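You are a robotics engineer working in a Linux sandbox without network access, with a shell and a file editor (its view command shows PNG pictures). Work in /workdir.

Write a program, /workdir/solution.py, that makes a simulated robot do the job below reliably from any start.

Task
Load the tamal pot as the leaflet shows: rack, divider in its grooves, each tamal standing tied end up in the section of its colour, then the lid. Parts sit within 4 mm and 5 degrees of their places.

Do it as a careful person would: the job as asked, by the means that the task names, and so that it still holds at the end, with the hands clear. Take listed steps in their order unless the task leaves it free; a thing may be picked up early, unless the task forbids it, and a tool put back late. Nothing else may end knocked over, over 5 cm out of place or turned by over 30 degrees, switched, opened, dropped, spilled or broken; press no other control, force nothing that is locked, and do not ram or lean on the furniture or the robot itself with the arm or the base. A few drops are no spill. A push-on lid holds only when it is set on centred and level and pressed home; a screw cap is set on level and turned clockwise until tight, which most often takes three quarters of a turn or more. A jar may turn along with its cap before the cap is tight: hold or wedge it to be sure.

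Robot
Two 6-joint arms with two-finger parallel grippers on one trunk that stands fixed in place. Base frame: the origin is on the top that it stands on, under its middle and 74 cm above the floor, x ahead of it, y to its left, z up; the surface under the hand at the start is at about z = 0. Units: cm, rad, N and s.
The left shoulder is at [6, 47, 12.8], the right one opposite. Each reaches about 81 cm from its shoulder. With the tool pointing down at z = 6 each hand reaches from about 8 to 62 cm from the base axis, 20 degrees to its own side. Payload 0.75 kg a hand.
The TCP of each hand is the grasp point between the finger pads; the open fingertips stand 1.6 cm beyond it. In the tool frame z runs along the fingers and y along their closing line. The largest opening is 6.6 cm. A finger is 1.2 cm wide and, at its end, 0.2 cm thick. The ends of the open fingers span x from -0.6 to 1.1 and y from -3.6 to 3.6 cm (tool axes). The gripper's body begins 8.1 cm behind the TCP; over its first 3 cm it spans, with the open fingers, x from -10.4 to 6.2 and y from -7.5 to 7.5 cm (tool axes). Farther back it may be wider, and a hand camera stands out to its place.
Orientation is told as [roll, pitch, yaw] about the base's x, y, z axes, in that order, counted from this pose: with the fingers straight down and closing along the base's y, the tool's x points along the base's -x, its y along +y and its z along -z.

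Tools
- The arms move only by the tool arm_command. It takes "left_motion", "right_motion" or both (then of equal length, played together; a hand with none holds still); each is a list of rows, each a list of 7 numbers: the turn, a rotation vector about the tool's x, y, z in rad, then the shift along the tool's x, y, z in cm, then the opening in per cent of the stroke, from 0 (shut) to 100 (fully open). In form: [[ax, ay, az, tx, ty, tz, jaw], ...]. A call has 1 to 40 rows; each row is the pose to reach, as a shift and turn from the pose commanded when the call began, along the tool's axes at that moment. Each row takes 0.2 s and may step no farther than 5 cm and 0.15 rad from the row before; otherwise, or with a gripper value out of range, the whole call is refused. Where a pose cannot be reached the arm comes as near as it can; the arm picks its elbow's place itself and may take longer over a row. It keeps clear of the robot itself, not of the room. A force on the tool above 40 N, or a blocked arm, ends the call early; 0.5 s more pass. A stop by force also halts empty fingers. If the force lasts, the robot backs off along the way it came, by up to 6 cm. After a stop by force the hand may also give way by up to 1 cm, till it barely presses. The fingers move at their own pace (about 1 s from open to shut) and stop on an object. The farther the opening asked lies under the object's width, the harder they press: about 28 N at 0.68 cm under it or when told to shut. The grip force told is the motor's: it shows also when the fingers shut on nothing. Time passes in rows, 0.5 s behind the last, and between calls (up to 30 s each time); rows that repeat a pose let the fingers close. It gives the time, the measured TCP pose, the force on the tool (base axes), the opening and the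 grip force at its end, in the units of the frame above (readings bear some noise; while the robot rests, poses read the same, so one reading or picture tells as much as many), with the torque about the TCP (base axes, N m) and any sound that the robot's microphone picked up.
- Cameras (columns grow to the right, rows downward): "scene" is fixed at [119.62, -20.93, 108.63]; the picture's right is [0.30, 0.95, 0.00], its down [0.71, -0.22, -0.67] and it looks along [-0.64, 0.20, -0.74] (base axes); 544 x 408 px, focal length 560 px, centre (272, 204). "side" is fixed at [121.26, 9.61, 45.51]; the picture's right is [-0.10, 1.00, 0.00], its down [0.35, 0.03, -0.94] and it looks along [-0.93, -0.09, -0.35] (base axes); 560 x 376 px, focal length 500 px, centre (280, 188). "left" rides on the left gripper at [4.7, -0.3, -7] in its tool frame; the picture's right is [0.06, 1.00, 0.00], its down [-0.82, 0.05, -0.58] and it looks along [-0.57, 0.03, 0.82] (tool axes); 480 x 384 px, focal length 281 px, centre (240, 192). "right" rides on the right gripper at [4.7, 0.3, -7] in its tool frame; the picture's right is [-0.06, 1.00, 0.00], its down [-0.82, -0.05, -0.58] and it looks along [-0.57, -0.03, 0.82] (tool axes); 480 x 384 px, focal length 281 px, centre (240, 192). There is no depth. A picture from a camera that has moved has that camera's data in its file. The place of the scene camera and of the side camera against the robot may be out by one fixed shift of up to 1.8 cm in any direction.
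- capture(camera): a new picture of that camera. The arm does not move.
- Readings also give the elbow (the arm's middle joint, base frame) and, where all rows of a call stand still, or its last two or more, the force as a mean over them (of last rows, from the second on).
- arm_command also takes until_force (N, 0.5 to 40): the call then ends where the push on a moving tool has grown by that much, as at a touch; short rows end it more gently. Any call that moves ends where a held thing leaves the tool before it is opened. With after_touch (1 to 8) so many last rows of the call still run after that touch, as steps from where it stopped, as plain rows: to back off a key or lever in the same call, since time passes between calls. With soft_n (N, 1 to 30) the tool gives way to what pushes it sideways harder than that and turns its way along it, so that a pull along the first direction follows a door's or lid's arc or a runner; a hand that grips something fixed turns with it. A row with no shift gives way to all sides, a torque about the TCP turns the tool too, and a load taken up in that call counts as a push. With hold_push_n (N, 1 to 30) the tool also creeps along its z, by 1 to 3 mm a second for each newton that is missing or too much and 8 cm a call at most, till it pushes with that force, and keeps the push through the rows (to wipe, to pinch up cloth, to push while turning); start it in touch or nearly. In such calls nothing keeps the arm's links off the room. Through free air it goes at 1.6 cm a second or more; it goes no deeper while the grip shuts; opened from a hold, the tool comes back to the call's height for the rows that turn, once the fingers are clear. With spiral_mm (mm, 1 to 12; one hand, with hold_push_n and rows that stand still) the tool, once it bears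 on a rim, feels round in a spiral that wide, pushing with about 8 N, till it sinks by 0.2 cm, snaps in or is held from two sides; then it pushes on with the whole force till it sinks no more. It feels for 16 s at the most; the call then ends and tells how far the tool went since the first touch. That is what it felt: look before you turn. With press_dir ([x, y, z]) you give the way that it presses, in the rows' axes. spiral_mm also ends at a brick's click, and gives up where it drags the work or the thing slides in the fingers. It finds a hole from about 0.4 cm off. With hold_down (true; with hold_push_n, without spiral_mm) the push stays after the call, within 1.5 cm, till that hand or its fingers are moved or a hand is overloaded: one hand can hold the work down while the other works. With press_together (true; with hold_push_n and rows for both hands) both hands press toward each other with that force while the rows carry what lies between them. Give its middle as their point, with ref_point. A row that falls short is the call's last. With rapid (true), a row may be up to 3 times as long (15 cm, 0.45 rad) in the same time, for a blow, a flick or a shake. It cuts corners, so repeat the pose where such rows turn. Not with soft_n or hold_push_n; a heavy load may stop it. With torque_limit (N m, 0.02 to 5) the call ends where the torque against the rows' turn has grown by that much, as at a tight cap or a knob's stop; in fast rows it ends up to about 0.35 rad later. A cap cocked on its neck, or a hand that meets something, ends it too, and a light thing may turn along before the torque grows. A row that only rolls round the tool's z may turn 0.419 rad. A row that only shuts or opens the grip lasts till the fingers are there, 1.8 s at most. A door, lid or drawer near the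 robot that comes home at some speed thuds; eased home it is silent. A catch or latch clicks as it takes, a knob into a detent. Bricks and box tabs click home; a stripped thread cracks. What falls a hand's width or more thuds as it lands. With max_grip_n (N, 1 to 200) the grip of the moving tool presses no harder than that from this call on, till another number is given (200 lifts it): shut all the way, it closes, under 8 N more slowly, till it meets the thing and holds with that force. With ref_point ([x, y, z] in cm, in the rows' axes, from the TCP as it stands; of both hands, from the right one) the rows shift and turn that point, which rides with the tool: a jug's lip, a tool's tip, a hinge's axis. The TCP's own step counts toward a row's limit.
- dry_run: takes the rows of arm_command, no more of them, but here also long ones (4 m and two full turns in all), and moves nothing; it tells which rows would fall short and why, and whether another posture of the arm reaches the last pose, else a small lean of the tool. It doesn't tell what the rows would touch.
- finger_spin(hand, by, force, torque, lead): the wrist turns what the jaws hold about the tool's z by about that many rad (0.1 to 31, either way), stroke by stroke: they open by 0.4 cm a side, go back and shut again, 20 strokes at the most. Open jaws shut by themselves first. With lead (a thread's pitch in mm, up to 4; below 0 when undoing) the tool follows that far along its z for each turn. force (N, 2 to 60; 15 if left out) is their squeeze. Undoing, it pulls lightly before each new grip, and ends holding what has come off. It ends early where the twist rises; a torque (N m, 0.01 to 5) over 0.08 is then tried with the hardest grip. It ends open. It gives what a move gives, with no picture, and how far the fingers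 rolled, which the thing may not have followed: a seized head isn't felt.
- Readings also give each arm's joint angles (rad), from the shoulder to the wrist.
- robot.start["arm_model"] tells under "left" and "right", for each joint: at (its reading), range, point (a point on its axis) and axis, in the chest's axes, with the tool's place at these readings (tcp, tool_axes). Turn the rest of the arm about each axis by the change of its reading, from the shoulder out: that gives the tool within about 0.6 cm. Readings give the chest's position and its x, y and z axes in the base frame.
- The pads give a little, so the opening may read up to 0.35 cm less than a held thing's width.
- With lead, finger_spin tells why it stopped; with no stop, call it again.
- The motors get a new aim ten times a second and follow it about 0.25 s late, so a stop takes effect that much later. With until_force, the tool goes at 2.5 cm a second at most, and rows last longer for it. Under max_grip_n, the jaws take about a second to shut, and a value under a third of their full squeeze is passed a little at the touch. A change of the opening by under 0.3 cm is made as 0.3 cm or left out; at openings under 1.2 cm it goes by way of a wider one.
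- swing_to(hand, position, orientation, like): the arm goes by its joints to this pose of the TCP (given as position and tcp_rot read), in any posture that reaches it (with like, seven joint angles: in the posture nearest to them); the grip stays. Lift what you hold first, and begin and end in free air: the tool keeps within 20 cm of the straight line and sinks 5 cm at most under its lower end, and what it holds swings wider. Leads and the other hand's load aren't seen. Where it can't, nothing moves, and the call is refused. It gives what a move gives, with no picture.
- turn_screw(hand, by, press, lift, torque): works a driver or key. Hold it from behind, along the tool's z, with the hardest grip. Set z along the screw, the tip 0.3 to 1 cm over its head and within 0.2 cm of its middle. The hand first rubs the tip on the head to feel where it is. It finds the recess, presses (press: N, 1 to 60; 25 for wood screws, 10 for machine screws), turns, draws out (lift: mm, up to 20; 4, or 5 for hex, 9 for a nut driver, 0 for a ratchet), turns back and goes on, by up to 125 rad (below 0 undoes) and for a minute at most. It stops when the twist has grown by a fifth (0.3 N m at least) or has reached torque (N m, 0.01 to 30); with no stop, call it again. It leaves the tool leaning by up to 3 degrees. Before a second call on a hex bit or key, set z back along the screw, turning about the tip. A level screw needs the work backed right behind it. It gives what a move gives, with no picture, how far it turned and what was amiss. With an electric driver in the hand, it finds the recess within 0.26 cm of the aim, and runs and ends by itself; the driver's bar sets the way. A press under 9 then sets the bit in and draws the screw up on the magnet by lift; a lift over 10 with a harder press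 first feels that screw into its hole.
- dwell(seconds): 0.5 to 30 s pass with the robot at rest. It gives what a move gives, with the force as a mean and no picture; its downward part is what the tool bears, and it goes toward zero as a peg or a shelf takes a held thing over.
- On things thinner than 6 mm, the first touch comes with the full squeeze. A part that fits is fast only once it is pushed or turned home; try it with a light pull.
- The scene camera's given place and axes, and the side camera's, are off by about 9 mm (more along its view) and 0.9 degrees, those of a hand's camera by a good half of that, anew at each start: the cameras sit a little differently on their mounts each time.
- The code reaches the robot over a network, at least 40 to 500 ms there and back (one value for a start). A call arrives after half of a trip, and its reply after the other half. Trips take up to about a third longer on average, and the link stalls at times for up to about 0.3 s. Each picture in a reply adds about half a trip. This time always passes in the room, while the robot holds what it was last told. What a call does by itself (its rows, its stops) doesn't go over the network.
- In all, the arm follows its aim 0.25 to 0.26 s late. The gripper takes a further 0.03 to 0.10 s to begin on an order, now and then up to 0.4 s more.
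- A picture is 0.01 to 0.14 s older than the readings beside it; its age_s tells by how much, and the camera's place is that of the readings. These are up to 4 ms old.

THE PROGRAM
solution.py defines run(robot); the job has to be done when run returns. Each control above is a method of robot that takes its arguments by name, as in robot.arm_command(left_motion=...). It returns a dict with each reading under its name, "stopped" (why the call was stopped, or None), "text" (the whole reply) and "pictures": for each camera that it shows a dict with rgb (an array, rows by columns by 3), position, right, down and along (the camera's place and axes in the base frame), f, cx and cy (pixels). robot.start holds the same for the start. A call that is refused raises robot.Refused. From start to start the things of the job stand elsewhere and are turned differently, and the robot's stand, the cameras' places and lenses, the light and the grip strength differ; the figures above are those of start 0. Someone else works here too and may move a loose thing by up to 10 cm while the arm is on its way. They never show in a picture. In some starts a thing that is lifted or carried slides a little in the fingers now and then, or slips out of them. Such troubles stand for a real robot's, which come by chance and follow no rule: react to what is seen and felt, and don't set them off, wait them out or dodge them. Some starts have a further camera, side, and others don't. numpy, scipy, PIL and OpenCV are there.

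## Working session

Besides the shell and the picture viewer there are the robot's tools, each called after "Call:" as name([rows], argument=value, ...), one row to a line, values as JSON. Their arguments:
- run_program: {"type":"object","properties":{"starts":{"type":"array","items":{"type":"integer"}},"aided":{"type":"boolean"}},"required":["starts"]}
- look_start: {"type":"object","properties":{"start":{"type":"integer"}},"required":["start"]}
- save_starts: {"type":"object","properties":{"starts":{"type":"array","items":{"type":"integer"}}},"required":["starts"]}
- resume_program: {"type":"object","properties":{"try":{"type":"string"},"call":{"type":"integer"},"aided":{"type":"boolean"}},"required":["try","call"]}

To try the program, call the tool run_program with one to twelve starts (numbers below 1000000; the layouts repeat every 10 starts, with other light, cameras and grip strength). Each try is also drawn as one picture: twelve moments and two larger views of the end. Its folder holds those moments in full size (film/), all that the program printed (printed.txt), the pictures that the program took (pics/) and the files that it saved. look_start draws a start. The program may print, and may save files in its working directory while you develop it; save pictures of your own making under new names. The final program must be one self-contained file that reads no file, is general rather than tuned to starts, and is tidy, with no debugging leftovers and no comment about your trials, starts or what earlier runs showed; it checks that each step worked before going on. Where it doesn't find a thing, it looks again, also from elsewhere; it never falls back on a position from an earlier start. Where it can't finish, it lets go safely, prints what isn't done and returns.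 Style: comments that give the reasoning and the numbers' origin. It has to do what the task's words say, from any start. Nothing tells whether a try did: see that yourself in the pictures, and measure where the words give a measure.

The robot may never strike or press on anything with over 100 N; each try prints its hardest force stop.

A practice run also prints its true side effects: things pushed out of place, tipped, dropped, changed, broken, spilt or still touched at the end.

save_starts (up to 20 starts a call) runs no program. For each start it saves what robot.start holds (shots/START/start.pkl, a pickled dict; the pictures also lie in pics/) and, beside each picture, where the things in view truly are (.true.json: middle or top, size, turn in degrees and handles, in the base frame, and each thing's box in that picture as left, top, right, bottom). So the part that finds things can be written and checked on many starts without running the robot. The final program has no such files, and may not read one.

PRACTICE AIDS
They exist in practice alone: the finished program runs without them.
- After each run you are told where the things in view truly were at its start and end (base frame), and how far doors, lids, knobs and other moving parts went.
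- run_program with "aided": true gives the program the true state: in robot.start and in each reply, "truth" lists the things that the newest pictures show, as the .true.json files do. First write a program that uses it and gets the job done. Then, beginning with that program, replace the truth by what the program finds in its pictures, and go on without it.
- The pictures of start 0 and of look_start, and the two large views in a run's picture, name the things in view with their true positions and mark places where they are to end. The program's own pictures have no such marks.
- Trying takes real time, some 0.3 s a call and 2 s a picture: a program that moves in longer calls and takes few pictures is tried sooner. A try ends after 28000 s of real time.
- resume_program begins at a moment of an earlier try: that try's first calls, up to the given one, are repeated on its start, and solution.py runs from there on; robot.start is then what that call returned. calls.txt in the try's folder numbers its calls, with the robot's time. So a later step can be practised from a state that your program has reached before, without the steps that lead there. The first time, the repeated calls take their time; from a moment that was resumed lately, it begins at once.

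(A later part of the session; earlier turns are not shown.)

View /workdir/tmp/m.png

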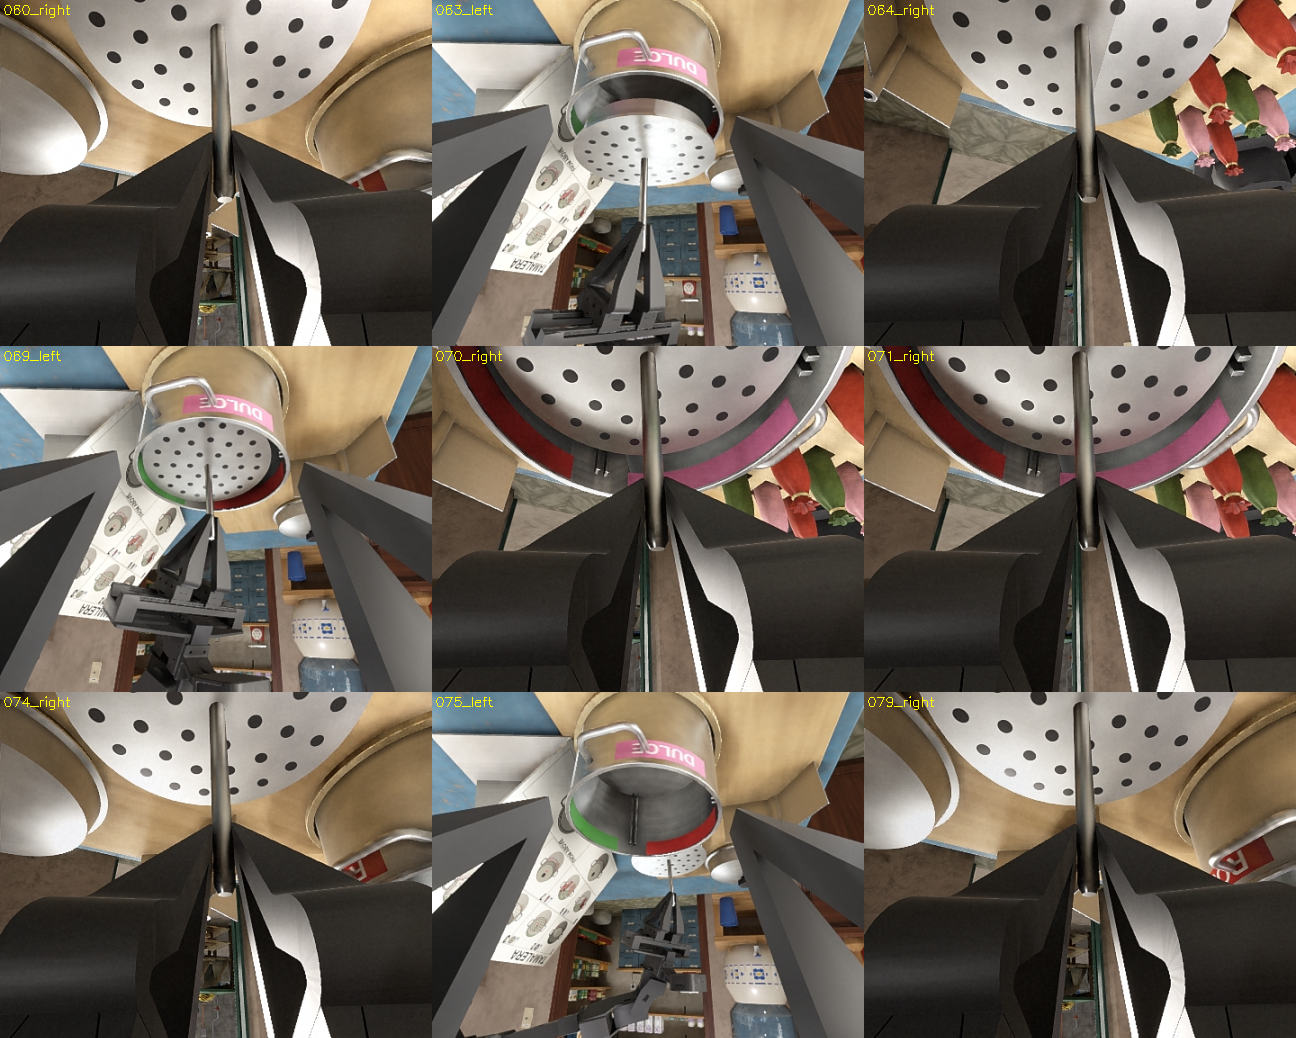

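Call:
run_program(starts=[66,67,68,69,70,71,72,73])

```text
start 66: the program ran to its end; ended at 947 s after 417 calls; force stops 0; side effects: none; picture: runs/048_start66/film.png
truly, at the start (base frame, cm): steaming rack middle [42.8, -18.0, 7.5], turned 135.0 degrees; pot divider middle [50.2, 3.2, 5.8], turned -165.0 degrees; green tamal middle [13.4, 19.1, 6.4], turned 135.0 degrees; green tamal middle [22.6, 19.8, 6.4], turned 135.0 degrees; green tamal middle [4.2, 18.4, 6.4], turned 135.0 degrees; red tamal middle [14.1, 28.3, 6.4], turned 135.0 degrees; red tamal middle [12.7, 9.9, 6.4], turned 135.0 degrees; red tamal middle [17.7, 14.8, 6.4], turned 135.0 degrees; pink tamal middle [18.4, 24.0, 6.4], turned 135.0 degrees; pink tamal middle [9.2, 23.3, 6.4], turned 135.0 degrees; pink tamal middle [8.5, 14.1, 6.4], turned 135.0 degrees; domed lid middle [62.8, -16.8, 5.0], turned 135.0 degrees; tamal pot middle [27.9, -1.1, 7.0], turned 135.0 degrees; tamal work board middle [36.4, -0.4, 1.5], turned 135.0 degrees; leaflet middle [15.1, -27.8, 13.3], turned 146.0 degrees
truly, at the end (base frame, cm): steaming rack middle [27.9, -1.1, 7.9], turned 134.0 degrees; pot divider middle [25.8, -0.6, 8.8], turned -105.0 degrees; green tamal middle [22.1, -2.1, 9.4], turned -135.0 degrees; green tamal middle [27.2, -6.7, 9.4], turned -135.0 degrees; green tamal middle [24.9, -3.7, 9.4], turned 49.0 degrees; red tamal middle [31.6, -1.9, 9.4], turned 165.0 degrees; red tamal middle [33.4, 1.2, 9.4], turned 161.0 degrees; red tamal middle [31.3, -5.6, 9.4], turned 165.0 degrees; pink tamal middle [26.7, 2.7, 9.4], turned -76.0 degrees; pink tamal middle [30.0, 4.3, 9.4], turned -76.0 degrees; pink tamal middle [23.4, 2.5, 9.4], turned 104.0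 degrees; domed lid middle [27.8, -1.2, 15.6], turned 136.0 degrees; leaflet middle [15.1, -27.8, 13.3], turned 146.0 degrees; tamal pot middle [27.9, -1.1, 7.0], turned 135.0 degrees; tamal work board middle [36.4, -0.4, 1.5], turned 135.0 degrees
Beginning anew: the rack is no longer where it was.
Beginning anew: the left arm was stopped in row 12 (left hand): the held thing left the tool.
Beginning anew: the left arm was stopped in row 8 (left hand): the held thing left the tool.
The pot is loaded and closed.

start 67: the program ran to its end; ended at 707 s after 352 calls; force stops 0; side effects: none; picture: runs/048_start67/film.png
truly, at the start (base frame, cm): steaming rack middle [42.8, -18.0, 7.5], turned 135.0 degrees; pot divider middle [50.2, 3.2, 5.8], turned -165.0 degrees; green tamal middle [13.4, 19.1, 6.4], turned 135.0 degrees; green tamal middle [22.6, 19.8, 6.4], turned 135.0 degrees; green tamal middle [4.2, 18.4, 6.4], turned 135.0 degrees; red tamal middle [14.1, 28.3, 6.4], turned 135.0 degrees; red tamal middle [12.7, 9.9, 6.4], turned 135.0 degrees; red tamal middle [17.7, 14.8, 6.4], turned 135.0 degrees; pink tamal middle [18.4, 24.0, 6.4], turned 135.0 degrees; pink tamal middle [9.2, 23.3, 6.4], turned 135.0 degrees; pink tamal middle [8.5, 14.1, 6.4], turned 135.0 degrees; domed lid middle [62.8, -16.8, 5.0], turned 135.0 degrees; tamal pot middle [27.9, -1.1, 7.0], turned 135.0 degrees; tamal work board middle [36.4, -0.4, 1.5], turned 135.0 degrees; leaflet middle [16.7, -26.7, 13.3], turned 130.0 degrees
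truly, at the end (base frame, cm): steaming rack middle [27.8, -1.1, 7.9], turned 136.0 degrees; pot divider middle [25.8, -0.5, 8.8], turned -105.0 degrees; green tamal middle [22.2, -2.0, 9.4], turned 45.0 degrees; green tamal middle [26.9, -6.7, 9.4], turned -136.0 degrees; green tamal middle [25.0, -3.9, 9.4], turned 45.0 degrees; red tamal middle [31.7, -2.0, 9.4], turned 164.0 degrees; red tamal middle [33.4, 1.0, 9.4], turned 165.0 degrees; red tamal middle [31.5, -5.4, 9.4], turned 165.0 degrees; pink tamal middle [29.8, 4.0, 9.4], turned -76.0 degrees; pink tamal middle [26.8, 2.6, 9.4], turned -76.0 degrees; pink tamal middle [23.5, 2.3, 9.4], turned 106.0 degrees; domed lid middle [27.8, -1.2, 15.6], turned 136.0 degrees; leaflet middle [16.7, -26.7, 13.3], turned 130.0 degrees; tamal pot middle [27.9, -1.1, 7.0], turned 135.0 degrees; tamal work board middle [36.4, -0.4, 1.5], turned 135.0 degrees
The pot is loaded and closed.

start 68: the program ran to its end; ended at 667 s after 339 calls; force stops 0; side effects: none; picture: runs/048_start68/film.png
truly, at the start (base frame, cm): steaming rack middle [42.8, -18.0, 7.5], turned 135.0 degrees; pot divider middle [50.2, 3.2, 5.8], turned -165.0 degrees; green tamal middle [13.4, 19.1, 6.4], turned 135.0 degrees; green tamal middle [22.6, 19.8, 6.4], turned 135.0 degrees; green tamal middle [4.2, 18.4, 6.4], turned 135.0 degrees; red tamal middle [14.1, 28.3, 6.4], turned 135.0 degrees; red tamal middle [12.7, 9.9, 6.4], turned 135.0 degrees; red tamal middle [17.7, 14.8, 6.4], turned 135.0 degrees; pink tamal middle [18.4, 24.0, 6.4], turned 135.0 degrees; pink tamal middle [9.2, 23.3, 6.4], turned 135.0 degrees; pink tamal middle [8.5, 14.1, 6.4], turned 135.0 degrees; domed lid middle [62.8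, -16.8, 5.0], turned 135.0 degrees; tamal work board middle [36.4, -0.4, 1.5], turned 135.0 degrees; tamal pot middle [27.9, -1.1, 7.0], turned 135.0 degrees; leaflet middle [14.6, -24.8, 13.3], turned 147.0 degrees
truly, at the end (base frame, cm): steaming rack middle [28.0, -1.2, 7.9], turned 135.0 degrees; pot divider middle [25.9, -0.8, 8.8], turned -105.0 degrees; green tamal middle [22.2, -2.3, 9.4], turned -136.0 degrees; green tamal middle [27.1, -7.1, 9.4], turned -136.0 degrees; green tamal middle [25.1, -4.0, 9.4], turned 45.0 degrees; red tamal middle [31.4, -2.3, 9.4], turned 163.0 degrees; red tamal middle [33.2, 0.7, 9.4], turned 164.0 degrees; red tamal middle [31.2, -6.0, 9.4], turned 164.0 degrees; pink tamal middle [30.0, 4.0, 9.4], turned -76.0 degrees; pink tamal middle [26.9, 2.6, 9.4], turned -77.0 degrees; pink tamal middle [23.4, 2.3, 9.4], turned 103.0 degrees; domed lid middle [27.9, -1.1, 15.6], turned 136.0 degrees; leaflet middle [14.6, -24.8, 13.3], turned 147.0 degrees; tamal pot middle [27.9, -1.2, 7.0], turned 135.0 degrees; tamal work board middle [36.4, -0.4, 1.5], turned 135.0 degrees
The pot is loaded and closed.

start 69: the program ran to its end; ended at 809 s after 363 calls; force stops 0; side effects: none; picture: runs/048_start69/film.png
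truly, at the start (base frame, cm): steaming rack middle [42.8, -18.0, 7.5], turned 135.0 degrees; pot divider middle [50.2, 3.2, 5.8], turned -165.0 degrees; green tamal middle [13.4, 19.1, 6.4], turned 135.0 degrees; green tamal middle [22.6, 19.8, 6.4], turned 135.0 degrees; green tamal middle [4.2, 18.4, 6.4], turned 135.0 degrees; red tamal middle [14.1, 28.3, 6.4], turned 135.0 degrees; red tamal middle [12.7, 9.9, 6.4], turned 135.0 degrees; red tamal middle [17.7, 14.8, 6.4], turned 135.0 degrees; pink tamal middle [18.4, 24.0, 6.4], turned 135.0 degrees; pink tamal middle [9.2, 23.3, 6.4], turned 135.0 degrees; pink tamal middle [8.5, 14.1, 6.4], turned 135.0 degrees; domed lid middle [62.8, -16.8, 5.0], turned 135.0 degrees; tamal pot middle [27.9, -1.1, 7.0], turned 135.0 degrees; tamal work board middle [36.4, -0.4, 1.5], turned 135.0 degrees; leaflet middle [18.7, -20.8, 13.3], turned 136.0 degrees
truly, at the end (base frame, cm): steaming rack middle [27.9, -1.2, 7.9], turned 135.0 degrees; pot divider middle [26.0, -0.7, 8.8], turned -105.0 degrees; green tamal middle [22.2, -2.2, 9.4], turned -135.0 degrees; green tamal middle [27.1, -6.9, 9.4], turned -135.0 degrees; green tamal middle [25.1, -4.1, 9.4], turned 44.0 degrees; red tamal middle [31.5, -2.3, 9.4], turned 164.0 degrees; red tamal middle [33.2, 0.8, 9.4], turned 165.0 degrees; red tamal middle [31.4, -6.0, 9.4], turned 164.0 degrees; pink tamal middle [30.0, 4.0, 9.4], turned -75.0 degrees; pink tamal middle [27.0, 2.4, 9.4], turned -76.0 degrees; pink tamal middle [23.4, 2.1, 9.4], turned 105.0 degrees; domed lid middle [27.9, -1.2, 15.6], turned 135.0 degrees; leaflet middle [18.7, -20.8, 13.3], turned 136.0 degrees; tamal pot middle [27.9, -1.2, 7.0], turned 135.0 degrees; tamal work board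 middle [36.4, -0.4, 1.5], turned 135.0 degrees
The pot is loaded and closed.

start 70: the program ran to its end; ended at 749 s after 380 calls; force stops 0; side effects: none; picture: runs/048_start70/film.png
truly, at the start (base frame, cm): steaming rack middle [42.8, -18.0, 7.5], turned 135.0 degrees; pot divider middle [50.2, 3.2, 5.8], turned -165.0 degrees; green tamal middle [13.4, 19.1, 6.4], turned 135.0 degrees; green tamal middle [22.6, 19.8, 6.4], turned 135.0 degrees; green tamal middle [4.2, 18.4, 6.4], turned 135.0 degrees; red tamal middle [14.1, 28.3, 6.4], turned 135.0 degrees; red tamal middle [12.7, 9.9, 6.4], turned 135.0 degrees; red tamal middle [17.7, 14.8, 6.4], turned 135.0 degrees; pink tamal middle [18.4, 24.0, 6.4], turned 135.0 degrees; pink tamal middle [9.2, 23.3, 6.4], turned 135.0 degrees; pink tamal middle [8.5, 14.1, 6.4], turned 135.0 degrees; domed lid middle [62.8, -16.8, 5.0], turned 135.0 degrees; tamal pot middle [27.9, -1.1, 7.0], turned 135.0 degrees; tamal work board middle [36.4, -0.4, 1.5], turned 135.0 degrees; leaflet middle [19.0, -25.7, 13.3], turned 140.0 degrees
truly, at the end (base frame, cm): steaming rack middle [27.8, -1.1, 7.9], turned 136.0 degrees; pot divider middle [25.8, -0.5, 8.8], turned -105.0 degrees; green tamal middle [22.2, -2.0, 9.4], turned 45.0 degrees; green tamal middle [27.0, -6.8, 9.4], turned -135.0 degrees; green tamal middle [25.0, -4.0, 9.4], turned 45.0 degrees; red tamal middle [31.7, -2.3, 9.4], turned 165.0 degrees; red tamal middle [33.4, 0.9, 9.4], turned 165.0 degrees; red tamal middle [31.5, -5.9, 9.4], turned 165.0 degrees; pink tamal middle [29.9, 4.0, 9.4], turned -75.0 degrees; pink tamal middle [26.8, 2.6, 9.4], turned -76.0 degrees; pink tamal middle [23.4, 2.3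, 9.4], turned 105.0 degrees; domed lid middle [27.9, -1.2, 15.6], turned 136.0 degrees; leaflet middle [19.0, -25.7, 13.3], turned 140.0 degrees; tamal pot middle [27.9, -1.1, 7.0], turned 135.0 degrees; tamal work board middle [36.4, -0.4, 1.5], turned 135.0 degrees
Beginning anew: the rack is no longer where it was.
The pot is loaded and closed.

start 71: the program ran to its end; ended at 728 s after 373 calls; force stops 0; side effects: none; picture: runs/048_start71/film.png
truly, at the start (base frame, cm): steaming rack middle [42.8, -18.0, 7.5], turned 135.0 degrees; pot divider middle [50.2, 3.2, 5.8], turned -165.0 degrees; green tamal middle [13.4, 19.1, 6.4], turned 135.0 degrees; green tamal middle [22.6, 19.8, 6.4], turned 135.0 degrees; green tamal middle [4.2, 18.4, 6.4], turned 135.0 degrees; red tamal middle [14.1, 28.3, 6.4], turned 135.0 degrees; red tamal middle [12.7, 9.9, 6.4], turned 135.0 degrees; red tamal middle [17.7, 14.8, 6.4], turned 135.0 degrees; pink tamal middle [18.4, 24.0, 6.4], turned 135.0 degrees; pink tamal middle [9.2, 23.3, 6.4], turned 135.0 degrees; pink tamal middle [8.5, 14.1, 6.4], turned 135.0 degrees; domed lid middle [62.8, -16.8, 5.0], turned 135.0 degrees; tamal pot middle [27.9, -1.1, 7.0], turned 135.0 degrees; tamal work board middle [36.4, -0.4, 1.5], turned 135.0 degrees; leaflet middle [20.9, -30.7, 13.3], turned 131.0 degrees
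truly, at the end (base frame, cm): steaming rack middle [27.9, -1.1, 7.9], turned 135.0 degrees; pot divider middle [25.8, -0.5, 8.8], turned -105.0 degrees; green tamal middle [22.1, -1.9, 9.4], turned 44.0 degrees; green tamal middle [27.1, -6.7, 9.4], turned -136.0 degrees; green tamal middle [25.1, -3.9, 9.4], turned 45.0 degrees; red tamal middle [31.7, -2.0, 9.4], turned 164.0 degrees; red tamal middle [33.7, 1.0, 9.4], turned 159.0 degrees; red tamal middle [31.6, -5.6, 9.4], turned 164.0 degrees; pink tamal middle [30.0, 4.4, 9.4], turned -76.0 degrees; pink tamal middle [26.9, 2.5, 9.4], turned -76.0 degrees; pink tamal middle [23.5, 2.4, 9.4], turned 104.0 degrees; domed lid middle [27.9, -1.2, 15.6], turned 136.0 degrees; leaflet middle [20.9, -30.7, 13.3], turned 131.0 degrees; tamal pot middle [27.9, -1.1, 7.0], turned 135.0 degrees; tamal work board middle [36.4, -0.4, 1.5], turned 135.0 degrees
The pot is loaded and closed.

start 72: the program ran to its end; ended at 1058 s after 441 calls; force stops 0; side effects: none; picture: runs/048_start72/film.png
truly, at the start (base frame, cm): steaming rack middle [42.8, -18.0, 7.5], turned 135.0 degrees; pot divider middle [50.2, 3.2, 5.8], turned -165.0 degrees; green tamal middle [13.4, 19.1, 6.4], turned 135.0 degrees; green tamal middle [22.6, 19.8, 6.4], turned 135.0 degrees; green tamal middle [4.2, 18.4, 6.4], turned 135.0 degrees; red tamal middle [14.1, 28.3, 6.4], turned 135.0 degrees; red tamal middle [12.7, 9.9, 6.4], turned 135.0 degrees; red tamal middle [17.7, 14.8, 6.4], turned 135.0 degrees; pink tamal middle [18.4, 24.0, 6.4], turned 135.0 degrees; pink tamal middle [9.2, 23.3, 6.4], turned 135.0 degrees; pink tamal middle [8.5, 14.1, 6.4], turned 135.0 degrees; domed lid middle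 [62.8, -16.8, 5.0], turned 135.0 degrees; leaflet middle [22.3, -28.2, 14.4], turned 119.0 degrees; tamal work board middle [36.4, -0.4, 1.5], turned 135.0 degrees
truly, at the end (base frame, cm): steaming rack middle [28.1, -1.0, 7.9], turned 136.0 degrees; pot divider middle [26.0, -0.5, 8.8], turned -105.0 degrees; green tamal middle [22.5, -2.2, 9.4], turned -136.0 degrees; green tamal middle [27.3, -6.6, 9.4], turned -136.0 degrees; green tamal middle [25.3, -3.8, 9.4], turned -135.0 degrees; red tamal middle [32.0, -1.9, 9.4], turned 165.0 degrees; red tamal middle [33.6, 1.1, 9.4], turned 167.0 degrees; red tamal middle [31.7, -5.5, 9.4], turned 172.0 degrees; pink tamal middle [30.0, 4.2, 9.4], turned -76.0 degrees; pink tamal middle [27.1, 2.7, 9.4], turned -75.0 degrees; pink tamal middle [23.7, 2.3, 9.4], turned 106.0 degrees; domed lid middle [28.0, -1.0, 15.6], turned 136.0 degrees; leaflet middle [22.3, -28.2, 14.4], turned 119.0 degrees; tamal pot middle [28.0, -1.1, 7.0], turned 135.0 degrees; tamal work board middle [36.4, -0.4, 1.5], turned 135.0 degrees
Beginning anew: the left arm was stopped in row 7 (left hand): the held thing left the tool.
Beginning anew: the left arm was stopped in row 10 (left hand): the held thing left the tool.
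Beginning anew: the left arm was stopped in row 10 (left hand): the held thing left the tool.
The pot is loaded and closed.

start 73: the program ran to its end; ended at 758 s after 389 calls; force stops 0; side effects: none; picture: runs/048_start73/film.png
truly, at the start (base frame, cm): steaming rack middle [42.8, -18.0, 7.5], turned 135.0 degrees; pot divider middle [50.2, 3.2, 5.8], turned -165.0 degrees; green tamal middle [13.4, 19.1, 6.4], turned 135.0 degrees; green tamal middle [22.6, 19.8, 6.4], turned 135.0 degrees; green tamal middle [4.2, 18.4, 6.4], turned 135.0 degrees; red tamal middle [14.1, 28.3, 6.4], turned 135.0 degrees; red tamal middle [12.7, 9.9, 6.4], turned 135.0 degrees; red tamal middle [17.7, 14.8, 6.4], turned 135.0 degrees; pink tamal middle [18.4, 24.0, 6.4], turned 135.0 degrees; pink tamal middle [9.2, 23.3, 6.4], turned 135.0 degrees; pink tamal middle [8.5, 14.1, 6.4], turned 135.0 degrees; domed lid middle [62.8, -16.8, 5.0], turned 135.0 degrees; tamal work board middle [36.4, -0.4, 1.5], turned 135.0 degrees; tamal pot middle [27.9, -1.1, 7.0], turned 135.0 degrees; leaflet middle [21.1, -26.9, 13.9], turned 122.0 degrees
truly, at the end (base frame, cm): steaming rack middle [27.9, -1.4, 7.9], turned 136.0 degrees; pot divider middle [25.9, -0.8, 8.8], turned -105.0 degrees; green tamal middle [22.3, -2.2, 9.4], turned 46.0 degrees; green tamal middle [27.1, -7.1, 9.4], turned -135.0 degrees; green tamal middle [25.1, -4.0, 9.4], turned 46.0 degrees; red tamal middle [31.4, -2.2, 9.4], turned 165.0 degrees; red tamal middle [33.3, 0.7, 9.4], turned 165.0 degrees; red tamal middle [31.3, -5.8, 9.4], turned 165.0 degrees; pink tamal middle [30.1, 4.1, 9.4], turned -74.0 degrees; pink tamal middle [27.1, 2.5, 9.4], turned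 -73.0 degrees; pink tamal middle [23.5, 2.2, 9.4], turned 106.0 degrees; domed lid middle [27.9, -1.4, 15.6], turned 136.0 degrees; leaflet middle [21.1, -26.9, 13.9], turned 122.0 degrees; tamal pot middle [27.9, -1.3, 7.0], turned 135.0 degrees; tamal work board middle [36.4, -0.4, 1.5], turned 135.0 degrees
The pot is loaded and closed.
```

Call:
run_program(starts=[74,75,76,77,78,79,80,81])

```text
start 74: the program ran to its end; ended at 807 s after 354 calls; force stops 0; side effects: none; picture: runs/049_start74/film.png
truly, at the start (base frame, cm): steaming rack middle [42.8, -18.0, 7.5], turned 135.0 degrees; pot divider middle [50.2, 3.2, 5.8], turned -165.0 degrees; green tamal middle [13.4, 19.1, 6.4], turned 135.0 degrees; green tamal middle [22.6, 19.8, 6.4], turned 135.0 degrees; green tamal middle [4.2, 18.4, 6.4], turned 135.0 degrees; red tamal middle [14.1, 28.3, 6.4], turned 135.0 degrees; red tamal middle [12.7, 9.9, 6.4], turned 135.0 degrees; red tamal middle [17.7, 14.8, 6.4], turned 135.0 degrees; pink tamal middle [18.4, 24.0, 6.4], turned 135.0 degrees; pink tamal middle [9.2, 23.3, 6.4], turned 135.0 degrees; pink tamal middle [8.5, 14.1, 6.4], turned 135.0 degrees; domed lid middle [62.8, -16.8, 5.0], turned 135.0 degrees; leaflet middle [24.4, -30.6, 13.3], turned 132.0 degrees; tamal pot middle [27.9, -1.1, 7.0], turned 135.0 degrees; tamal work board middle [36.4, -0.4, 1.5], turned 135.0 degrees
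truly, at the end (base frame, cm): steaming rack middle [27.8, -1.1, 7.9], turned 136.0 degrees; pot divider middle [25.8, -0.5, 8.8], turned -105.0 degrees; green tamal middle [22.1, -2.1, 9.4], turned 45.0 degrees; green tamal middle [26.9, -6.8, 9.4], turned -135.0 degrees; green tamal middle [25.0, -4.0, 9.4], turned 45.0 degrees; red tamal middle [31.5, -2.1, 9.4], turned 164.0 degrees; red tamal middle [33.1, 1.0, 9.4], turned 164.0 degrees; red tamal middle [31.2, -5.6, 9.4], turned 164.0 degrees; pink tamal middle [26.7, 2.6, 9.4], turned -77.0 degrees; pink tamal middle [30.0, 4.2, 9.4], turned -76.0 degrees; pink tamal middle [23.1, 2.4, 9.4], turned 105.0 degrees; domed lid middle [27.9, -1.1, 15.6], turned 136.0 degrees; leaflet middle [24.4, -30.6, 13.3], turned 132.0 degrees; tamal pot middle [27.9, -1.1, 7.0], turned 135.0 degrees; tamal work board middle [36.4, -0.4, 1.5], turned 135.0 degrees
The pot is loaded and closed.

start 75: the program ran to its end; ended at 806 s after 398 calls; force stops 0; side effects: none; picture: runs/049_start75/film.png
truly, at the start (base frame, cm): steaming rack middle [42.8, -18.0, 7.5], turned 135.0 degrees; pot divider middle [50.2, 3.2, 5.8], turned -165.0 degrees; green tamal middle [13.4, 19.1, 6.4], turned 135.0 degrees; green tamal middle [22.6, 19.8, 6.4], turned 135.0 degrees; green tamal middle [4.2, 18.4, 6.4], turned 135.0 degrees; red tamal middle [14.1, 28.3, 6.4], turned 135.0 degrees; red tamal middle [12.7, 9.9, 6.4], turned 135.0 degrees; red tamal middle [17.7, 14.8, 6.4], turned 135.0 degrees; pink tamal middle [18.4, 24.0, 6.4], turned 135.0 degrees; pink tamal middle [9.2, 23.3, 6.4], turned 135.0 degrees; pink tamal middle [8.5, 14.1, 6.4], turned 135.0 degrees; domed lid middle [62.8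, -16.8, 5.0], turned 135.0 degrees; tamal pot middle [27.9, -1.1, 7.0], turned 135.0 degrees; tamal work board middle [36.4, -0.4, 1.5], turned 135.0 degrees; leaflet middle [21.4, -27.7, 13.3], turned 140.0 degrees
truly, at the end (base frame, cm): steaming rack middle [27.9, -1.1, 7.9], turned 135.0 degrees; pot divider middle [29.3, 0.3, 8.8], turned 135.0 degrees; green tamal middle [22.2, -1.9, 9.4], turned -136.0 degrees; green tamal middle [26.9, -6.7, 9.4], turned -136.0 degrees; green tamal middle [25.0, -3.8, 9.4], turned 45.0 degrees; red tamal middle [31.4, -2.0, 9.4], turned 164.0 degrees; red tamal middle [33.1, 0.9, 9.4], turned 165.0 degrees; red tamal middle [31.2, -5.6, 9.4], turned 165.0 degrees; pink tamal middle [29.9, 4.3, 9.4], turned -76.0 degrees; pink tamal middle [27.0, 2.7, 9.4], turned -75.0 degrees; pink tamal middle [23.2, 2.3, 9.4], turned 105.0 degrees; domed lid middle [28.0, -1.1, 15.6], turned 136.0 degrees; leaflet middle [21.4, -27.7, 13.3], turned 140.0 degrees; tamal pot middle [27.9, -1.1, 7.0], turned 135.0 degrees; tamal work board middle [36.4, -0.4, 1.5], turned 135.0 degrees
Beginning anew: the divider is no longer where it was.
The pot is loaded and closed.

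start 76: the program ran to its end; ended at 678 s after 362 calls; force stops 0; side effects: none; picture: runs/049_start76/film.png
truly, at the start (base frame, cm): steaming rack middle [42.8, -18.0, 7.5], turned 135.0 degrees; pot divider middle [50.2, 3.2, 5.8], turned -165.0 degrees; green tamal middle [13.4, 19.1, 6.4], turned 135.0 degrees; green tamal middle [22.6, 19.8, 6.4], turned 135.0 degrees; green tamal middle [4.2, 18.4, 6.4], turned 135.0 degrees; red tamal middle [14.1, 28.3, 6.4], turned 135.0 degrees; red tamal middle [12.7, 9.9, 6.4], turned 135.0 degrees; red tamal middle [17.7, 14.8, 6.4], turned 135.0 degrees; pink tamal middle [18.4, 24.0, 6.4], turned 135.0 degrees; pink tamal middle [9.2, 23.3, 6.4], turned 135.0 degrees; pink tamal middle [8.5, 14.1, 6.4], turned 135.0 degrees; domed lid middle [62.8, -16.8, 5.0], turned 135.0 degrees; tamal pot middle [27.9, -1.1, 7.0], turned 135.0 degrees; tamal work board middle [36.4, -0.4, 1.5], turned 135.0 degrees; leaflet middle [15.1, -27.8, 13.3], turned 146.0 degrees
truly, at the end (base frame, cm): steaming rack middle [27.8, -1.2, 7.9], turned 137.0 degrees; pot divider middle [25.9, -0.6, 8.8], turned -105.0 degrees; green tamal middle [22.2, -1.9, 9.4], turned -137.0 degrees; green tamal middle [27.1, -6.9, 9.4], turned -137.0 degrees; green tamal middle [25.1, -3.9, 9.4], turned 45.0 degrees; red tamal middle [31.6, -2.0, 9.4], turned 164.0 degrees; red tamal middle [33.2, 1.2, 9.4], turned 163.0 degrees; red tamal middle [31.2, -5.5, 9.4], turned 164.0 degrees; pink tamal middle [26.7, 2.8, 9.4], turned -76.0 degrees; pink tamal middle [29.9, 4.3, 9.4], turned -76.0 degrees; pink tamal middle [23.3, 2.6, 9.4], turned 103.0 degrees; domed lid middle [28.0, -1.1, 15.6], turned 136.0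 degrees; leaflet middle [15.1, -27.8, 13.3], turned 146.0 degrees; tamal pot middle [27.9, -1.1, 7.0], turned 135.0 degrees; tamal work board middle [36.4, -0.4, 1.5], turned 135.0 degrees
Beginning anew: the rack is no longer where it was.
The pot is loaded and closed.

start 77: the program ran to its end; ended at 908 s after 448 calls; force stops 0; side effects: none; picture: runs/049_start77/film.png
truly, at the start (base frame, cm): steaming rack middle [42.8, -18.0, 7.5], turned 135.0 degrees; pot divider middle [50.2, 3.2, 5.8], turned -165.0 degrees; green tamal middle [13.4, 19.1, 6.4], turned 135.0 degrees; green tamal middle [22.6, 19.8, 6.4], turned 135.0 degrees; green tamal middle [4.2, 18.4, 6.4], turned 135.0 degrees; red tamal middle [14.1, 28.3, 6.4], turned 135.0 degrees; red tamal middle [12.7, 9.9, 6.4], turned 135.0 degrees; red tamal middle [17.7, 14.8, 6.4], turned 135.0 degrees; pink tamal middle [18.4, 24.0, 6.4], turned 135.0 degrees; pink tamal middle [9.2, 23.3, 6.4], turned 135.0 degrees; pink tamal middle [8.5, 14.1, 6.4], turned 135.0 degrees; domed lid middle [62.8, -16.8, 5.0], turned 135.0 degrees; tamal pot middle [27.9, -1.1, 7.0], turned 135.0 degrees; tamal work board middle [36.4, -0.4, 1.5], turned 135.0 degrees; leaflet middle [16.9, -26.7, 13.3], turned 130.0 degrees
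truly, at the end (base frame, cm): steaming rack middle [27.9, -1.1, 7.9], turned 135.0 degrees; pot divider middle [25.8, -0.6, 8.8], turned -105.0 degrees; green tamal middle [22.2, -2.0, 9.4], turned -138.0 degrees; green tamal middle [26.9, -6.8, 9.4], turned -136.0 degrees; green tamal middle [25.0, -3.9, 9.4], turned 45.0 degrees; red tamal middle [31.8, -2.2, 9.4], turned 166.0 degrees; red tamal middle [33.4, 1.0, 9.4], turned 165.0 degrees; red tamal middle [31.5, -5.6, 9.4], turned 163.0 degrees; pink tamal middle [29.9, 4.1, 9.4], turned -73.0 degrees; pink tamal middle [26.9, 2.7, 9.4], turned -81.0 degrees; pink tamal middle [23.6, 2.4, 9.4], turned 105.0 degrees; domed lid middle [27.9, -1.1, 15.6], turned 136.0 degrees; leaflet middle [16.9, -26.7, 13.3], turned 130.0 degrees; tamal pot middle [27.9, -1.1, 7.0], turned 135.0 degrees; tamal work board middle [36.4, -0.4, 1.5], turned 135.0 degrees
Beginning anew: the left arm was stopped in row 6 (left hand): the held thing left the tool.
Beginning anew: the left arm was stopped in row 10 (left hand): the held thing left the tool.
Beginning anew: the left arm was stopped in row 7 (left hand): the held thing left the tool.
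Beginning anew: the left arm was stopped in row 7 (left hand): the held thing left the tool.
The pot is loaded and closed.

start 78: the program ran to its end; ended at 758 s after 393 calls; force stops 0; side effects: none; picture: runs/049_start78/film.png
truly, at the start (base frame, cm): steaming rack middle [42.8, -18.0, 7.5], turned 135.0 degrees; pot divider middle [50.2, 3.2, 5.8], turned -165.0 degrees; green tamal middle [13.4, 19.1, 6.4], turned 135.0 degrees; green tamal middle [22.6, 19.8, 6.4], turned 135.0 degrees; green tamal middle [4.2, 18.4, 6.4], turned 135.0 degrees; red tamal middle [14.1, 28.3, 6.4], turned 135.0 degrees; red tamal middle [12.7, 9.9, 6.4], turned 135.0 degrees; red tamal middle [17.7, 14.8, 6.4], turned 135.0 degrees; pink tamal middle [18.4, 24.0, 6.4], turned 135.0 degrees; pink tamal middle [9.2, 23.3, 6.4], turned 135.0 degrees; pink tamal middle [8.5, 14.1, 6.4], turned 135.0 degrees; domed lid middle [62.8, -16.8, 5.0], turned 135.0 degrees; leaflet middle [14.6, -24.8, 13.3], turned 147.0 degrees; tamal pot middle [27.9, -1.1, 7.0], turned 135.0 degrees; tamal work board middle [36.4, -0.4, 1.5], turned 135.0 degrees
truly, at the end (base frame, cm): steaming rack middle [27.9, -1.0, 7.9], turned 137.0 degrees; pot divider middle [25.8, -0.5, 8.8], turned -105.0 degrees; green tamal middle [22.2, -2.0, 9.4], turned -136.0 degrees; green tamal middle [25.1, -4.1, 9.4], turned -139.0 degrees; green tamal middle [27.0, -6.9, 9.4], turned 45.0 degrees; red tamal middle [31.6, -1.9, 9.4], turned 164.0 degrees; red tamal middle [33.1, 1.0, 9.4], turned 164.0 degrees; red tamal middle [31.3, -5.8, 9.4], turned 164.0 degrees; pink tamal middle [29.8, 4.1, 9.4], turned -80.0 degrees; pink tamal middle [26.9, 2.5, 9.4], turned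 -77.0 degrees; pink tamal middle [23.5, 2.4, 9.4], turned 104.0 degrees; domed lid middle [28.0, -1.1, 15.6], turned 136.0 degrees; leaflet middle [14.6, -24.8, 13.3], turned 147.0 degrees; tamal pot middle [27.9, -1.1, 7.0], turned 135.0 degrees; tamal work board middle [36.4, -0.4, 1.5], turned 135.0 degrees
Beginning anew: the left arm was stopped in row 6 (left hand): the held thing left the tool.
The pot is loaded and closed.

start 79: the program ran to its end; ended at 826 s after 372 calls; force stops 0; side effects: none; picture: runs/049_start79/film.png
truly, at the start (base frame, cm): steaming rack middle [42.8, -18.0, 7.5], turned 135.0 degrees; pot divider middle [50.2, 3.2, 5.8], turned -165.0 degrees; green tamal middle [13.4, 19.1, 6.4], turned 135.0 degrees; green tamal middle [22.6, 19.8, 6.4], turned 135.0 degrees; green tamal middle [4.2, 18.4, 6.4], turned 135.0 degrees; red tamal middle [14.1, 28.3, 6.4], turned 135.0 degrees; red tamal middle [12.7, 9.9, 6.4], turned 135.0 degrees; red tamal middle [17.7, 14.8, 6.4], turned 135.0 degrees; pink tamal middle [18.4, 24.0, 6.4], turned 135.0 degrees; pink tamal middle [9.2, 23.3, 6.4], turned 135.0 degrees; pink tamal middle [8.5, 14.1, 6.4], turned 135.0 degrees; domed lid middle [62.8, -16.8, 5.0], turned 135.0 degrees; tamal pot middle [27.9, -1.1, 7.0], turned 135.0 degrees; tamal work board middle [36.4, -0.4, 1.5], turned 135.0 degrees; leaflet middle [18.7, -20.8, 13.3], turned 136.0 degrees
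truly, at the end (base frame, cm): steaming rack middle [27.9, -1.2, 7.9], turned 135.0 degrees; pot divider middle [25.8, -0.7, 8.8], turned -105.0 degrees; green tamal middle [22.1, -2.2, 9.4], turned -135.0 degrees; green tamal middle [27.0, -6.9, 9.4], turned -135.0 degrees; green tamal middle [25.1, -4.2, 9.4], turned 45.0 degrees; red tamal middle [31.5, -2.3, 9.4], turned 164.0 degrees; red tamal middle [33.1, 0.7, 9.4], turned 164.0 degrees; red tamal middle [31.1, -5.8, 9.4], turned 165.0 degrees; pink tamal middle [30.2, 4.3, 9.4], turned -75.0 degrees; pink tamal middle [27.0, 2.5, 9.4], turned -76.0 degrees; pink tamal middle [23.3, 2.2, 9.4], turned 105.0 degrees; domed lid middle [28.0, -1.2, 15.6], turned 135.0 degrees; leaflet middle [18.7, -20.8, 13.3], turned 136.0 degrees; tamal pot middle [27.9, -1.2, 7.0], turned 135.0 degrees; tamal work board middle [36.4, -0.4, 1.5], turned 135.0 degrees
The pot is loaded and closed.

start 80: the program ran to its end; ended at 744 s after 360 calls; force stops 0; side effects: none; picture: runs/049_start80/film.png
truly, at the start (base frame, cm): steaming rack middle [42.8, -18.0, 7.5], turned 135.0 degrees; pot divider middle [50.2, 3.2, 5.8], turned -165.0 degrees; green tamal middle [13.4, 19.1, 6.4], turned 135.0 degrees; green tamal middle [22.6, 19.8, 6.4], turned 135.0 degrees; green tamal middle [4.2, 18.4, 6.4], turned 135.0 degrees; red tamal middle [14.1, 28.3, 6.4], turned 135.0 degrees; red tamal middle [12.7, 9.9, 6.4], turned 135.0 degrees; red tamal middle [17.7, 14.8, 6.4], turned 135.0 degrees; pink tamal middle [18.4, 24.0, 6.4], turned 135.0 degrees; pink tamal middle [9.2, 23.3, 6.4], turned 135.0 degrees; pink tamal middle [8.5, 14.1, 6.4], turned 135.0 degrees; domed lid middle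 [62.8, -16.8, 5.0], turned 135.0 degrees; tamal pot middle [27.9, -1.1, 7.0], turned 135.0 degrees; tamal work board middle [36.4, -0.4, 1.5], turned 135.0 degrees; leaflet middle [19.0, -25.7, 13.3], turned 140.0 degrees
truly, at the end (base frame, cm): steaming rack middle [27.8, -1.3, 7.9], turned 136.0 degrees; pot divider middle [25.9, -0.8, 8.8], turned -105.0 degrees; green tamal middle [22.0, -2.3, 9.4], turned -135.0 degrees; green tamal middle [27.0, -6.7, 9.4], turned -133.0 degrees; green tamal middle [25.1, -4.3, 9.4], turned 46.0 degrees; red tamal middle [31.4, -2.4, 9.4], turned 166.0 degrees; red tamal middle [33.2, 0.9, 9.4], turned 165.0 degrees; red tamal middle [31.3, -5.6, 9.4], turned 166.0 degrees; pink tamal middle [29.9, 3.8, 9.4], turned -75.0 degrees; pink tamal middle [26.7, 2.6, 9.4], turned -75.0 degrees; pink tamal middle [23.4, 2.4, 9.4], turned 106.0 degrees; domed lid middle [27.8, -1.2, 15.6], turned 136.0 degrees; leaflet middle [19.0, -25.7, 13.3], turned 140.0 degrees; tamal pot middle [27.9, -1.2, 7.0], turned 135.0 degrees; tamal work board middle [36.4, -0.4, 1.5], turned 135.0 degrees
The pot is loaded and closed.

start 81: the program ran to its end; ended at 865 s after 386 calls; force stops 0; side effects: none; picture: runs/049_start81/film.png
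truly, at the start (base frame, cm): steaming rack middle [42.8, -18.0, 7.5], turned 135.0 degrees; pot divider middle [50.2, 3.2, 5.8], turned -165.0 degrees; green tamal middle [13.4, 19.1, 6.4], turned 135.0 degrees; green tamal middle [22.6, 19.8, 6.4], turned 135.0 degrees; green tamal middle [4.2, 18.4, 6.4], turned 135.0 degrees; red tamal middle [14.1, 28.3, 6.4], turned 135.0 degrees; red tamal middle [12.7, 9.9, 6.4], turned 135.0 degrees; red tamal middle [17.7, 14.8, 6.4], turned 135.0 degrees; pink tamal middle [18.4, 24.0, 6.4], turned 135.0 degrees; pink tamal middle [9.2, 23.3, 6.4], turned 135.0 degrees; pink tamal middle [8.5, 14.1, 6.4], turned 135.0 degrees; domed lid middle [62.8, -16.8, 5.0], turned 135.0 degrees; tamal pot middle [27.9, -1.1, 7.0], turned 135.0 degrees; tamal work board middle [36.4, -0.4, 1.5], turned 135.0 degrees; leaflet middle [20.7, -30.8, 13.3], turned 131.0 degrees
truly, at the end (base frame, cm): steaming rack middle [27.9, -1.2, 7.9], turned 135.0 degrees; pot divider middle [25.8, -0.7, 8.8], turned -105.0 degrees; green tamal middle [22.3, -2.2, 9.4], turned 44.0 degrees; green tamal middle [26.9, -6.8, 9.4], turned -136.0 degrees; green tamal middle [25.2, -4.0, 9.4], turned -136.0 degrees; red tamal middle [31.4, -2.0, 9.4], turned 164.0 degrees; red tamal middle [33.2, 1.0, 9.4], turned 165.0 degrees; red tamal middle [31.4, -5.8, 9.4], turned 165.0 degrees; pink tamal middle [30.0, 4.0, 9.4], turned -77.0 degrees; pink tamal middle [26.9, 2.5, 9.4], turned -77.0 degrees; pink tamal middle [23.3, 2.2, 9.4], turned 104.0 degrees; domed lid middle [27.9, -1.2, 15.6], turned 134.0 degrees; leaflet middle [20.7, -30.8, 13.3], turned 131.0 degrees; tamal pot middle [27.9, -1.1, 7.0], turned 135.0 degrees; tamal work board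 middle [36.4, -0.4, 1.5], turned 135.0 degrees
The pot is loaded and closed.
```

```bash
cd /workdir; cat tmp/cover.py; cat dev/state.py; cat dev/freeze.py; cat dev/thaw.py; cat dev/faults.py; cat dev/wrap.py dev/note.py
```

```text
"""share of leaning in-pot poses for which a rescue is planned"""
import sys,pickle,io,base64,zlib,time
import numpy as np,glob
src=''.join(open(f).read() for f in sorted(glob.glob('/workdir/src/p[1-9]*.py')))
G={'note':lambda *a:None,'__name__':'builtins'}; exec(src,G); exec(open('/workdir/tmp/st_041_start145_233.py').read(),G)
class U(pickle.Unpickler):
    def persistent_load(s,k): return None if k=='ROBOT' else G[k]
job=U(io.BytesIO(zlib.decompress(base64.b64decode(G['_STATE'])))).load()
globals().update({k:v for k,v in G.items() if not k.startswith('__')})
np.set_printoptions(precision=2,suppress=True,linewidth=200)
for a in job.arms: a.load=None; a.force=0.
stray=[t for t in job.tamales if t.colour=='red' and t not in job.done][0]
pinks=[t for t in job.tamales if t.colour=='pink']
H=np.array([0.4,1.5,3,4.5,6,7.5,8.8,10.0]); Rr=np.array([1.45,1.55,1.55,1.5,1.45,1.35,1.2,1.1])
def clash(p,others):
    pts=p(H[:,None]*UP); r=norm(pts[:,:2])
    if np.any((r+Rr>8.55)&(pts[:,2]<11.5+Rr*np.sin(np.radians(p.tilt)))): return True
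    if np.any((r-Rr<0.9)&(pts[:,2]<12.3)): return True
    for a in (60,180,300):
        if np.any((pts@heading(a)>0)&(np.abs(pts@heading(a+90))<Rr+0.1)&(pts[:,2]<10.45+Rr*np.sin(np.radians(p.tilt)))): return True
    for o in others:
        if np.any(norm(pts[:,:2]-o)<Rr+1.4): return True
    return False
rng=np.random.default_rng(1); N=int(sys.argv[1]); res=[]
while len(res)<N:
    n=rng.integers(0,3); slots=[pinks[0].section((*s,0))[:2] for s in (Tamal.SLOTS if rng.random()<.5 else Tamal.SLOTS[::-1])[:n]]
    foot=np.sqrt(rng.uniform(2.5**2,7**2))*heading(240+rng.uniform(-55,55))+Tamal.REST*UP; way=rng.uniform(0,360); yaw=rng.uniform(0,180)
    mk=lambda tilt: Pose(turn_z(yaw),foot).swung(np.radians(tilt)*heading(way+90),foot+1.4*heading(way))
    if clash(mk(0),slots): continue
    tilt=next((t for t in range(1,91) if clash(mk(t),slots)),90)-1
    if tilt<12: continue
    for t,s in zip(pinks,slots+[None]*3):
        if s is not None: job.put(t,job.pot.pose@Pose(t=(*s,Tamal.REST)),spread_of(.1,1,1),job.pot.frame)
        elif t in job.things: job.lose(t)
    job.put(stray,job.pot.pose@mk(tilt),spread_of(.1,1,1),job.pot.frame)
    places=[job.pot.pose.t]+[(p.origin or p.pose).t for p in (job.rack,job.divider,job.lid)]
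    spots=[(a+b)[:2]/2 for a,b in itertools.combinations_with_replacement(places,2)]
    t0=time.process_time(); pl=job.planner.rescue(stray,spots,job.pot); head=mk(tilt)(10*UP)
    res.append(bool(pl.arm))
    print('n%d tilt %2d head r %.1f z %.1f'%(n,tilt,norm(head[:2]),head[2]), 'risk %.0f %s h %.1f lean %.0f endtilt %.0f'%(pl.risk,pl.arm.side,pl.hold(stray.PAD)[2],180-pl.hold.tilt,pl.end.tilt) if pl.arm else 'NONE','%.0fs'%(time.process_time()-t0),flush=True)
print(np.mean(res))
"""state.get(RUN, n): replays a logged try up to call n with its own solution (or src) and gives (G, job, log)"""
import sys,pickle,glob,os,io,contextlib,numpy as np
class End(BaseException): pass
class Refused(Exception): pass
def side_of(k): return 'left' if 'left_motion' in k or k.get('hand')=='left' else 'right'
class Mock:
    Refused=Refused
    def __init__(s,D,upto,hook=None): s.D=D; s.start=D['start']; s.log=[]; s.upto=upto; s.last=D['start']; s.hook=hook; s.extra=0
    def __getattr__(s,name):
        def call(**kw):
            L=s.D['log']
            if s.hook: s.hook()
            if len(s.log)>=min(s.upto,len(L)): raise End
            if name=='capture':
                while len(s.log)<len(L) and L[len(s.log)][0]!='capture':
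                    s.log.append(L[len(s.log)])
                    if not isinstance(s.log[-1][2],str): s.last=s.log[-1][2]
                if len(s.log)>=len(L): raise End
            n,k,r=L[len(s.log)]
            if name!='capture' and n=='capture' and s.extra<12:
                s.extra+=1; return dict(s.last,stopped=None)
            s.extra=0
            if n!=name or k.get('camera')!=kw.get('camera'): print('DIVERGED at',len(s.log)+1,n,name,file=sys.stderr); raise End
            s.log.append((n,k,r))
            if isinstance(r,str): raise Refused(r)
            if name!='capture': s.last=r
            return r
        return call
def load(name,src=None):
    run=sorted(glob.glob(f'/workdir/runs/{name}*'))[0]
    D=pickle.load(open(run+'/log.pkl','rb')); src=src or run+'/solution.py'
    G={}; exec(compile(open(src).read().split('# ---- development wrapper')[0],src,'exec'),G)
    return G,D
def get(name,upto=10**6,src=None,quiet=True):
    G,D=load(name,src)
    G['ECHO']=not quiet; M=G['ROBOT']=Mock(D,upto); job=G['Job'](M)
    with contextlib.redirect_stdout(io.StringIO() if quiet else sys.stdout):
        try:
            if hasattr(job,"begin"): job.begin()
            job.work()
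        except End: pass
        except G['Failed'] as e: print('failed',e,file=sys.stderr)
    return G,job,D
"""freeze.py RUN CALL: replays a logged try and writes tmp/st_RUN_CALL.py, a snippet that restores the job's state"""
import sys,pickle,io,base64,zlib
sys.path.insert(0,'/workdir/dev'); import state
name,n=sys.argv[1],int(sys.argv[2])
G,job,D=state.get(name,n)
assert len(G['ROBOT'].log)==n,len(G['ROBOT'].log)
for a in job.arms: a.__dict__.pop('reply',None)
class P(pickle.Pickler):
    def persistent_id(s,o):
        if o is G['ROBOT']: return 'ROBOT'
        if isinstance(o,type) and G.get(o.__name__) is o and o.__module__=='builtins': return o.__name__
b=io.BytesIO(); P(b).dump(job)
open(f'/workdir/tmp/st_{name}_{n}.py','w').write('\n_STATE=%r\n'%base64.b64encode(zlib.compress(b.getvalue())).decode())
print('ok',len(b.getvalue()),[p.name for p in job.done])

# ---- development only: go on from a frozen state
def thaw(robot):
    import pickle,io,base64,zlib
    class U(pickle.Unpickler):
        def persistent_load(s,k): return robot if k=='ROBOT' else globals()[k]
    job=U(io.BytesIO(zlib.decompress(base64.b64decode(_STATE)))).load()
    if 'upgrade' in globals(): upgrade(job)
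    return job
def run(robot):
    job=thaw(robot)
    if 'experiment' in globals(): return experiment(job)
    try: job.work()
    except Missing as missing: print(f"Giving up: {missing}.")
    job.finish()


# ---- development only: let go of a load on purpose, to exercise the recovery
_rng=None; _faults=[]
_travel=Scout.travel
P_NEAR,P_FAR,P_STEEL,MOST=0.05,0.4,0.0,3
def _faulty_travel(self,arm,goal):
    global _rng
    if _rng is None: _rng=np.random.default_rng(int(abs(sum(self.robot.start['left_position']))*1000+abs(sum(self.robot.start['pictures']['scene']['position']))*1000))
    part=arm.load
    if not part or len(_faults)>=MOST or part in _faults: return _travel(self,arm,goal)
    angles=self.planner.way(arm,goal,12.0); u=_rng.random(); k=None
    far=np.array([norm((arm.chain.forward(q)[0].t-arm.chain.forward(angles[0])[0].t)[:2]) for q in angles])
    if isinstance(part,Tamal):
        if u<P_NEAR: k=int(np.argmax(far>_rng.uniform(0.3,2.5)))
        elif u<P_NEAR+P_FAR: k=int(np.argmax(far>far.max()*_rng.uniform(0.3,0.99)))
    elif u<P_STEEL: k=int(len(angles)*_rng.uniform(0.1,0.45))
    if k is None: return arm.drive(angles)
    _faults.append(part)
    arm.drive(angles[:k+1])
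    print('INJECT',part.name,part.pose.t.round(1))
    arm.opening=arm.hand.gap+1.3; arm.send([arm.aim]*4)
    arm.opening=0.0; arm.send([arm.aim]*4)
    arm.fix_aim()
    raise Failed('injected slip')
Scout.travel=_faulty_travel


# ---- development wrapper: logs every call so that it can be replayed offline
import pickle as _pk, time as _tm, traceback as _tb
class _Logged:
    def __init__(s,robot): s._r=robot; s.start=robot.start; s.Refused=robot.Refused; s.log=[]
    def __getattr__(s,name):
        f=getattr(s._r,name)
        def call(**kw):
            try: r=f(**kw)
            except s.Refused as e:
                s.log.append((name,kw,'REFUSED '+str(e))); print('REFUSED',name,str(e)[:120]); raise
            s.log.append((name,kw,r))
            if r.get('stopped'): print('STOP',r['stopped'].split(';')[0])
            return r
        return call
_run=run
def run(robot):
    global ROBOT
    ROBOT=L=_Logged(robot); t=_tm.process_time()
    try: _run(L)
    except Exception: print(_tb.format_exc())
    finally:
        print('calls',len(L.log),'cpu %.0f'%(_tm.process_time()-t))
        open('notes.txt','w').write(''.join(_notes)+'\n')
        _pk.dump(dict(start=dict(robot.start),log=[(n,k,r if isinstance(r,str) else dict(r)) for n,k,r in L.log]),open('log.pkl','wb'))

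np.set_printoptions(precision=2,suppress=True,linewidth=200)
_seen=[-1]; _notes=[]; _print=print
def note(*a):
    n=len(ROBOT.log)
    if n!=_seen[0]: _notes.append('\n%d'%n); _seen[0]=n
    _notes.append(' '+' '.join(map(str,a)))
    if globals().get('ECHO'): _print(''.join(_notes),end=''); _notes.clear()
def print(*a,**k):
    note('\n!!',*a); _print(len(ROBOT.log),*a)
```

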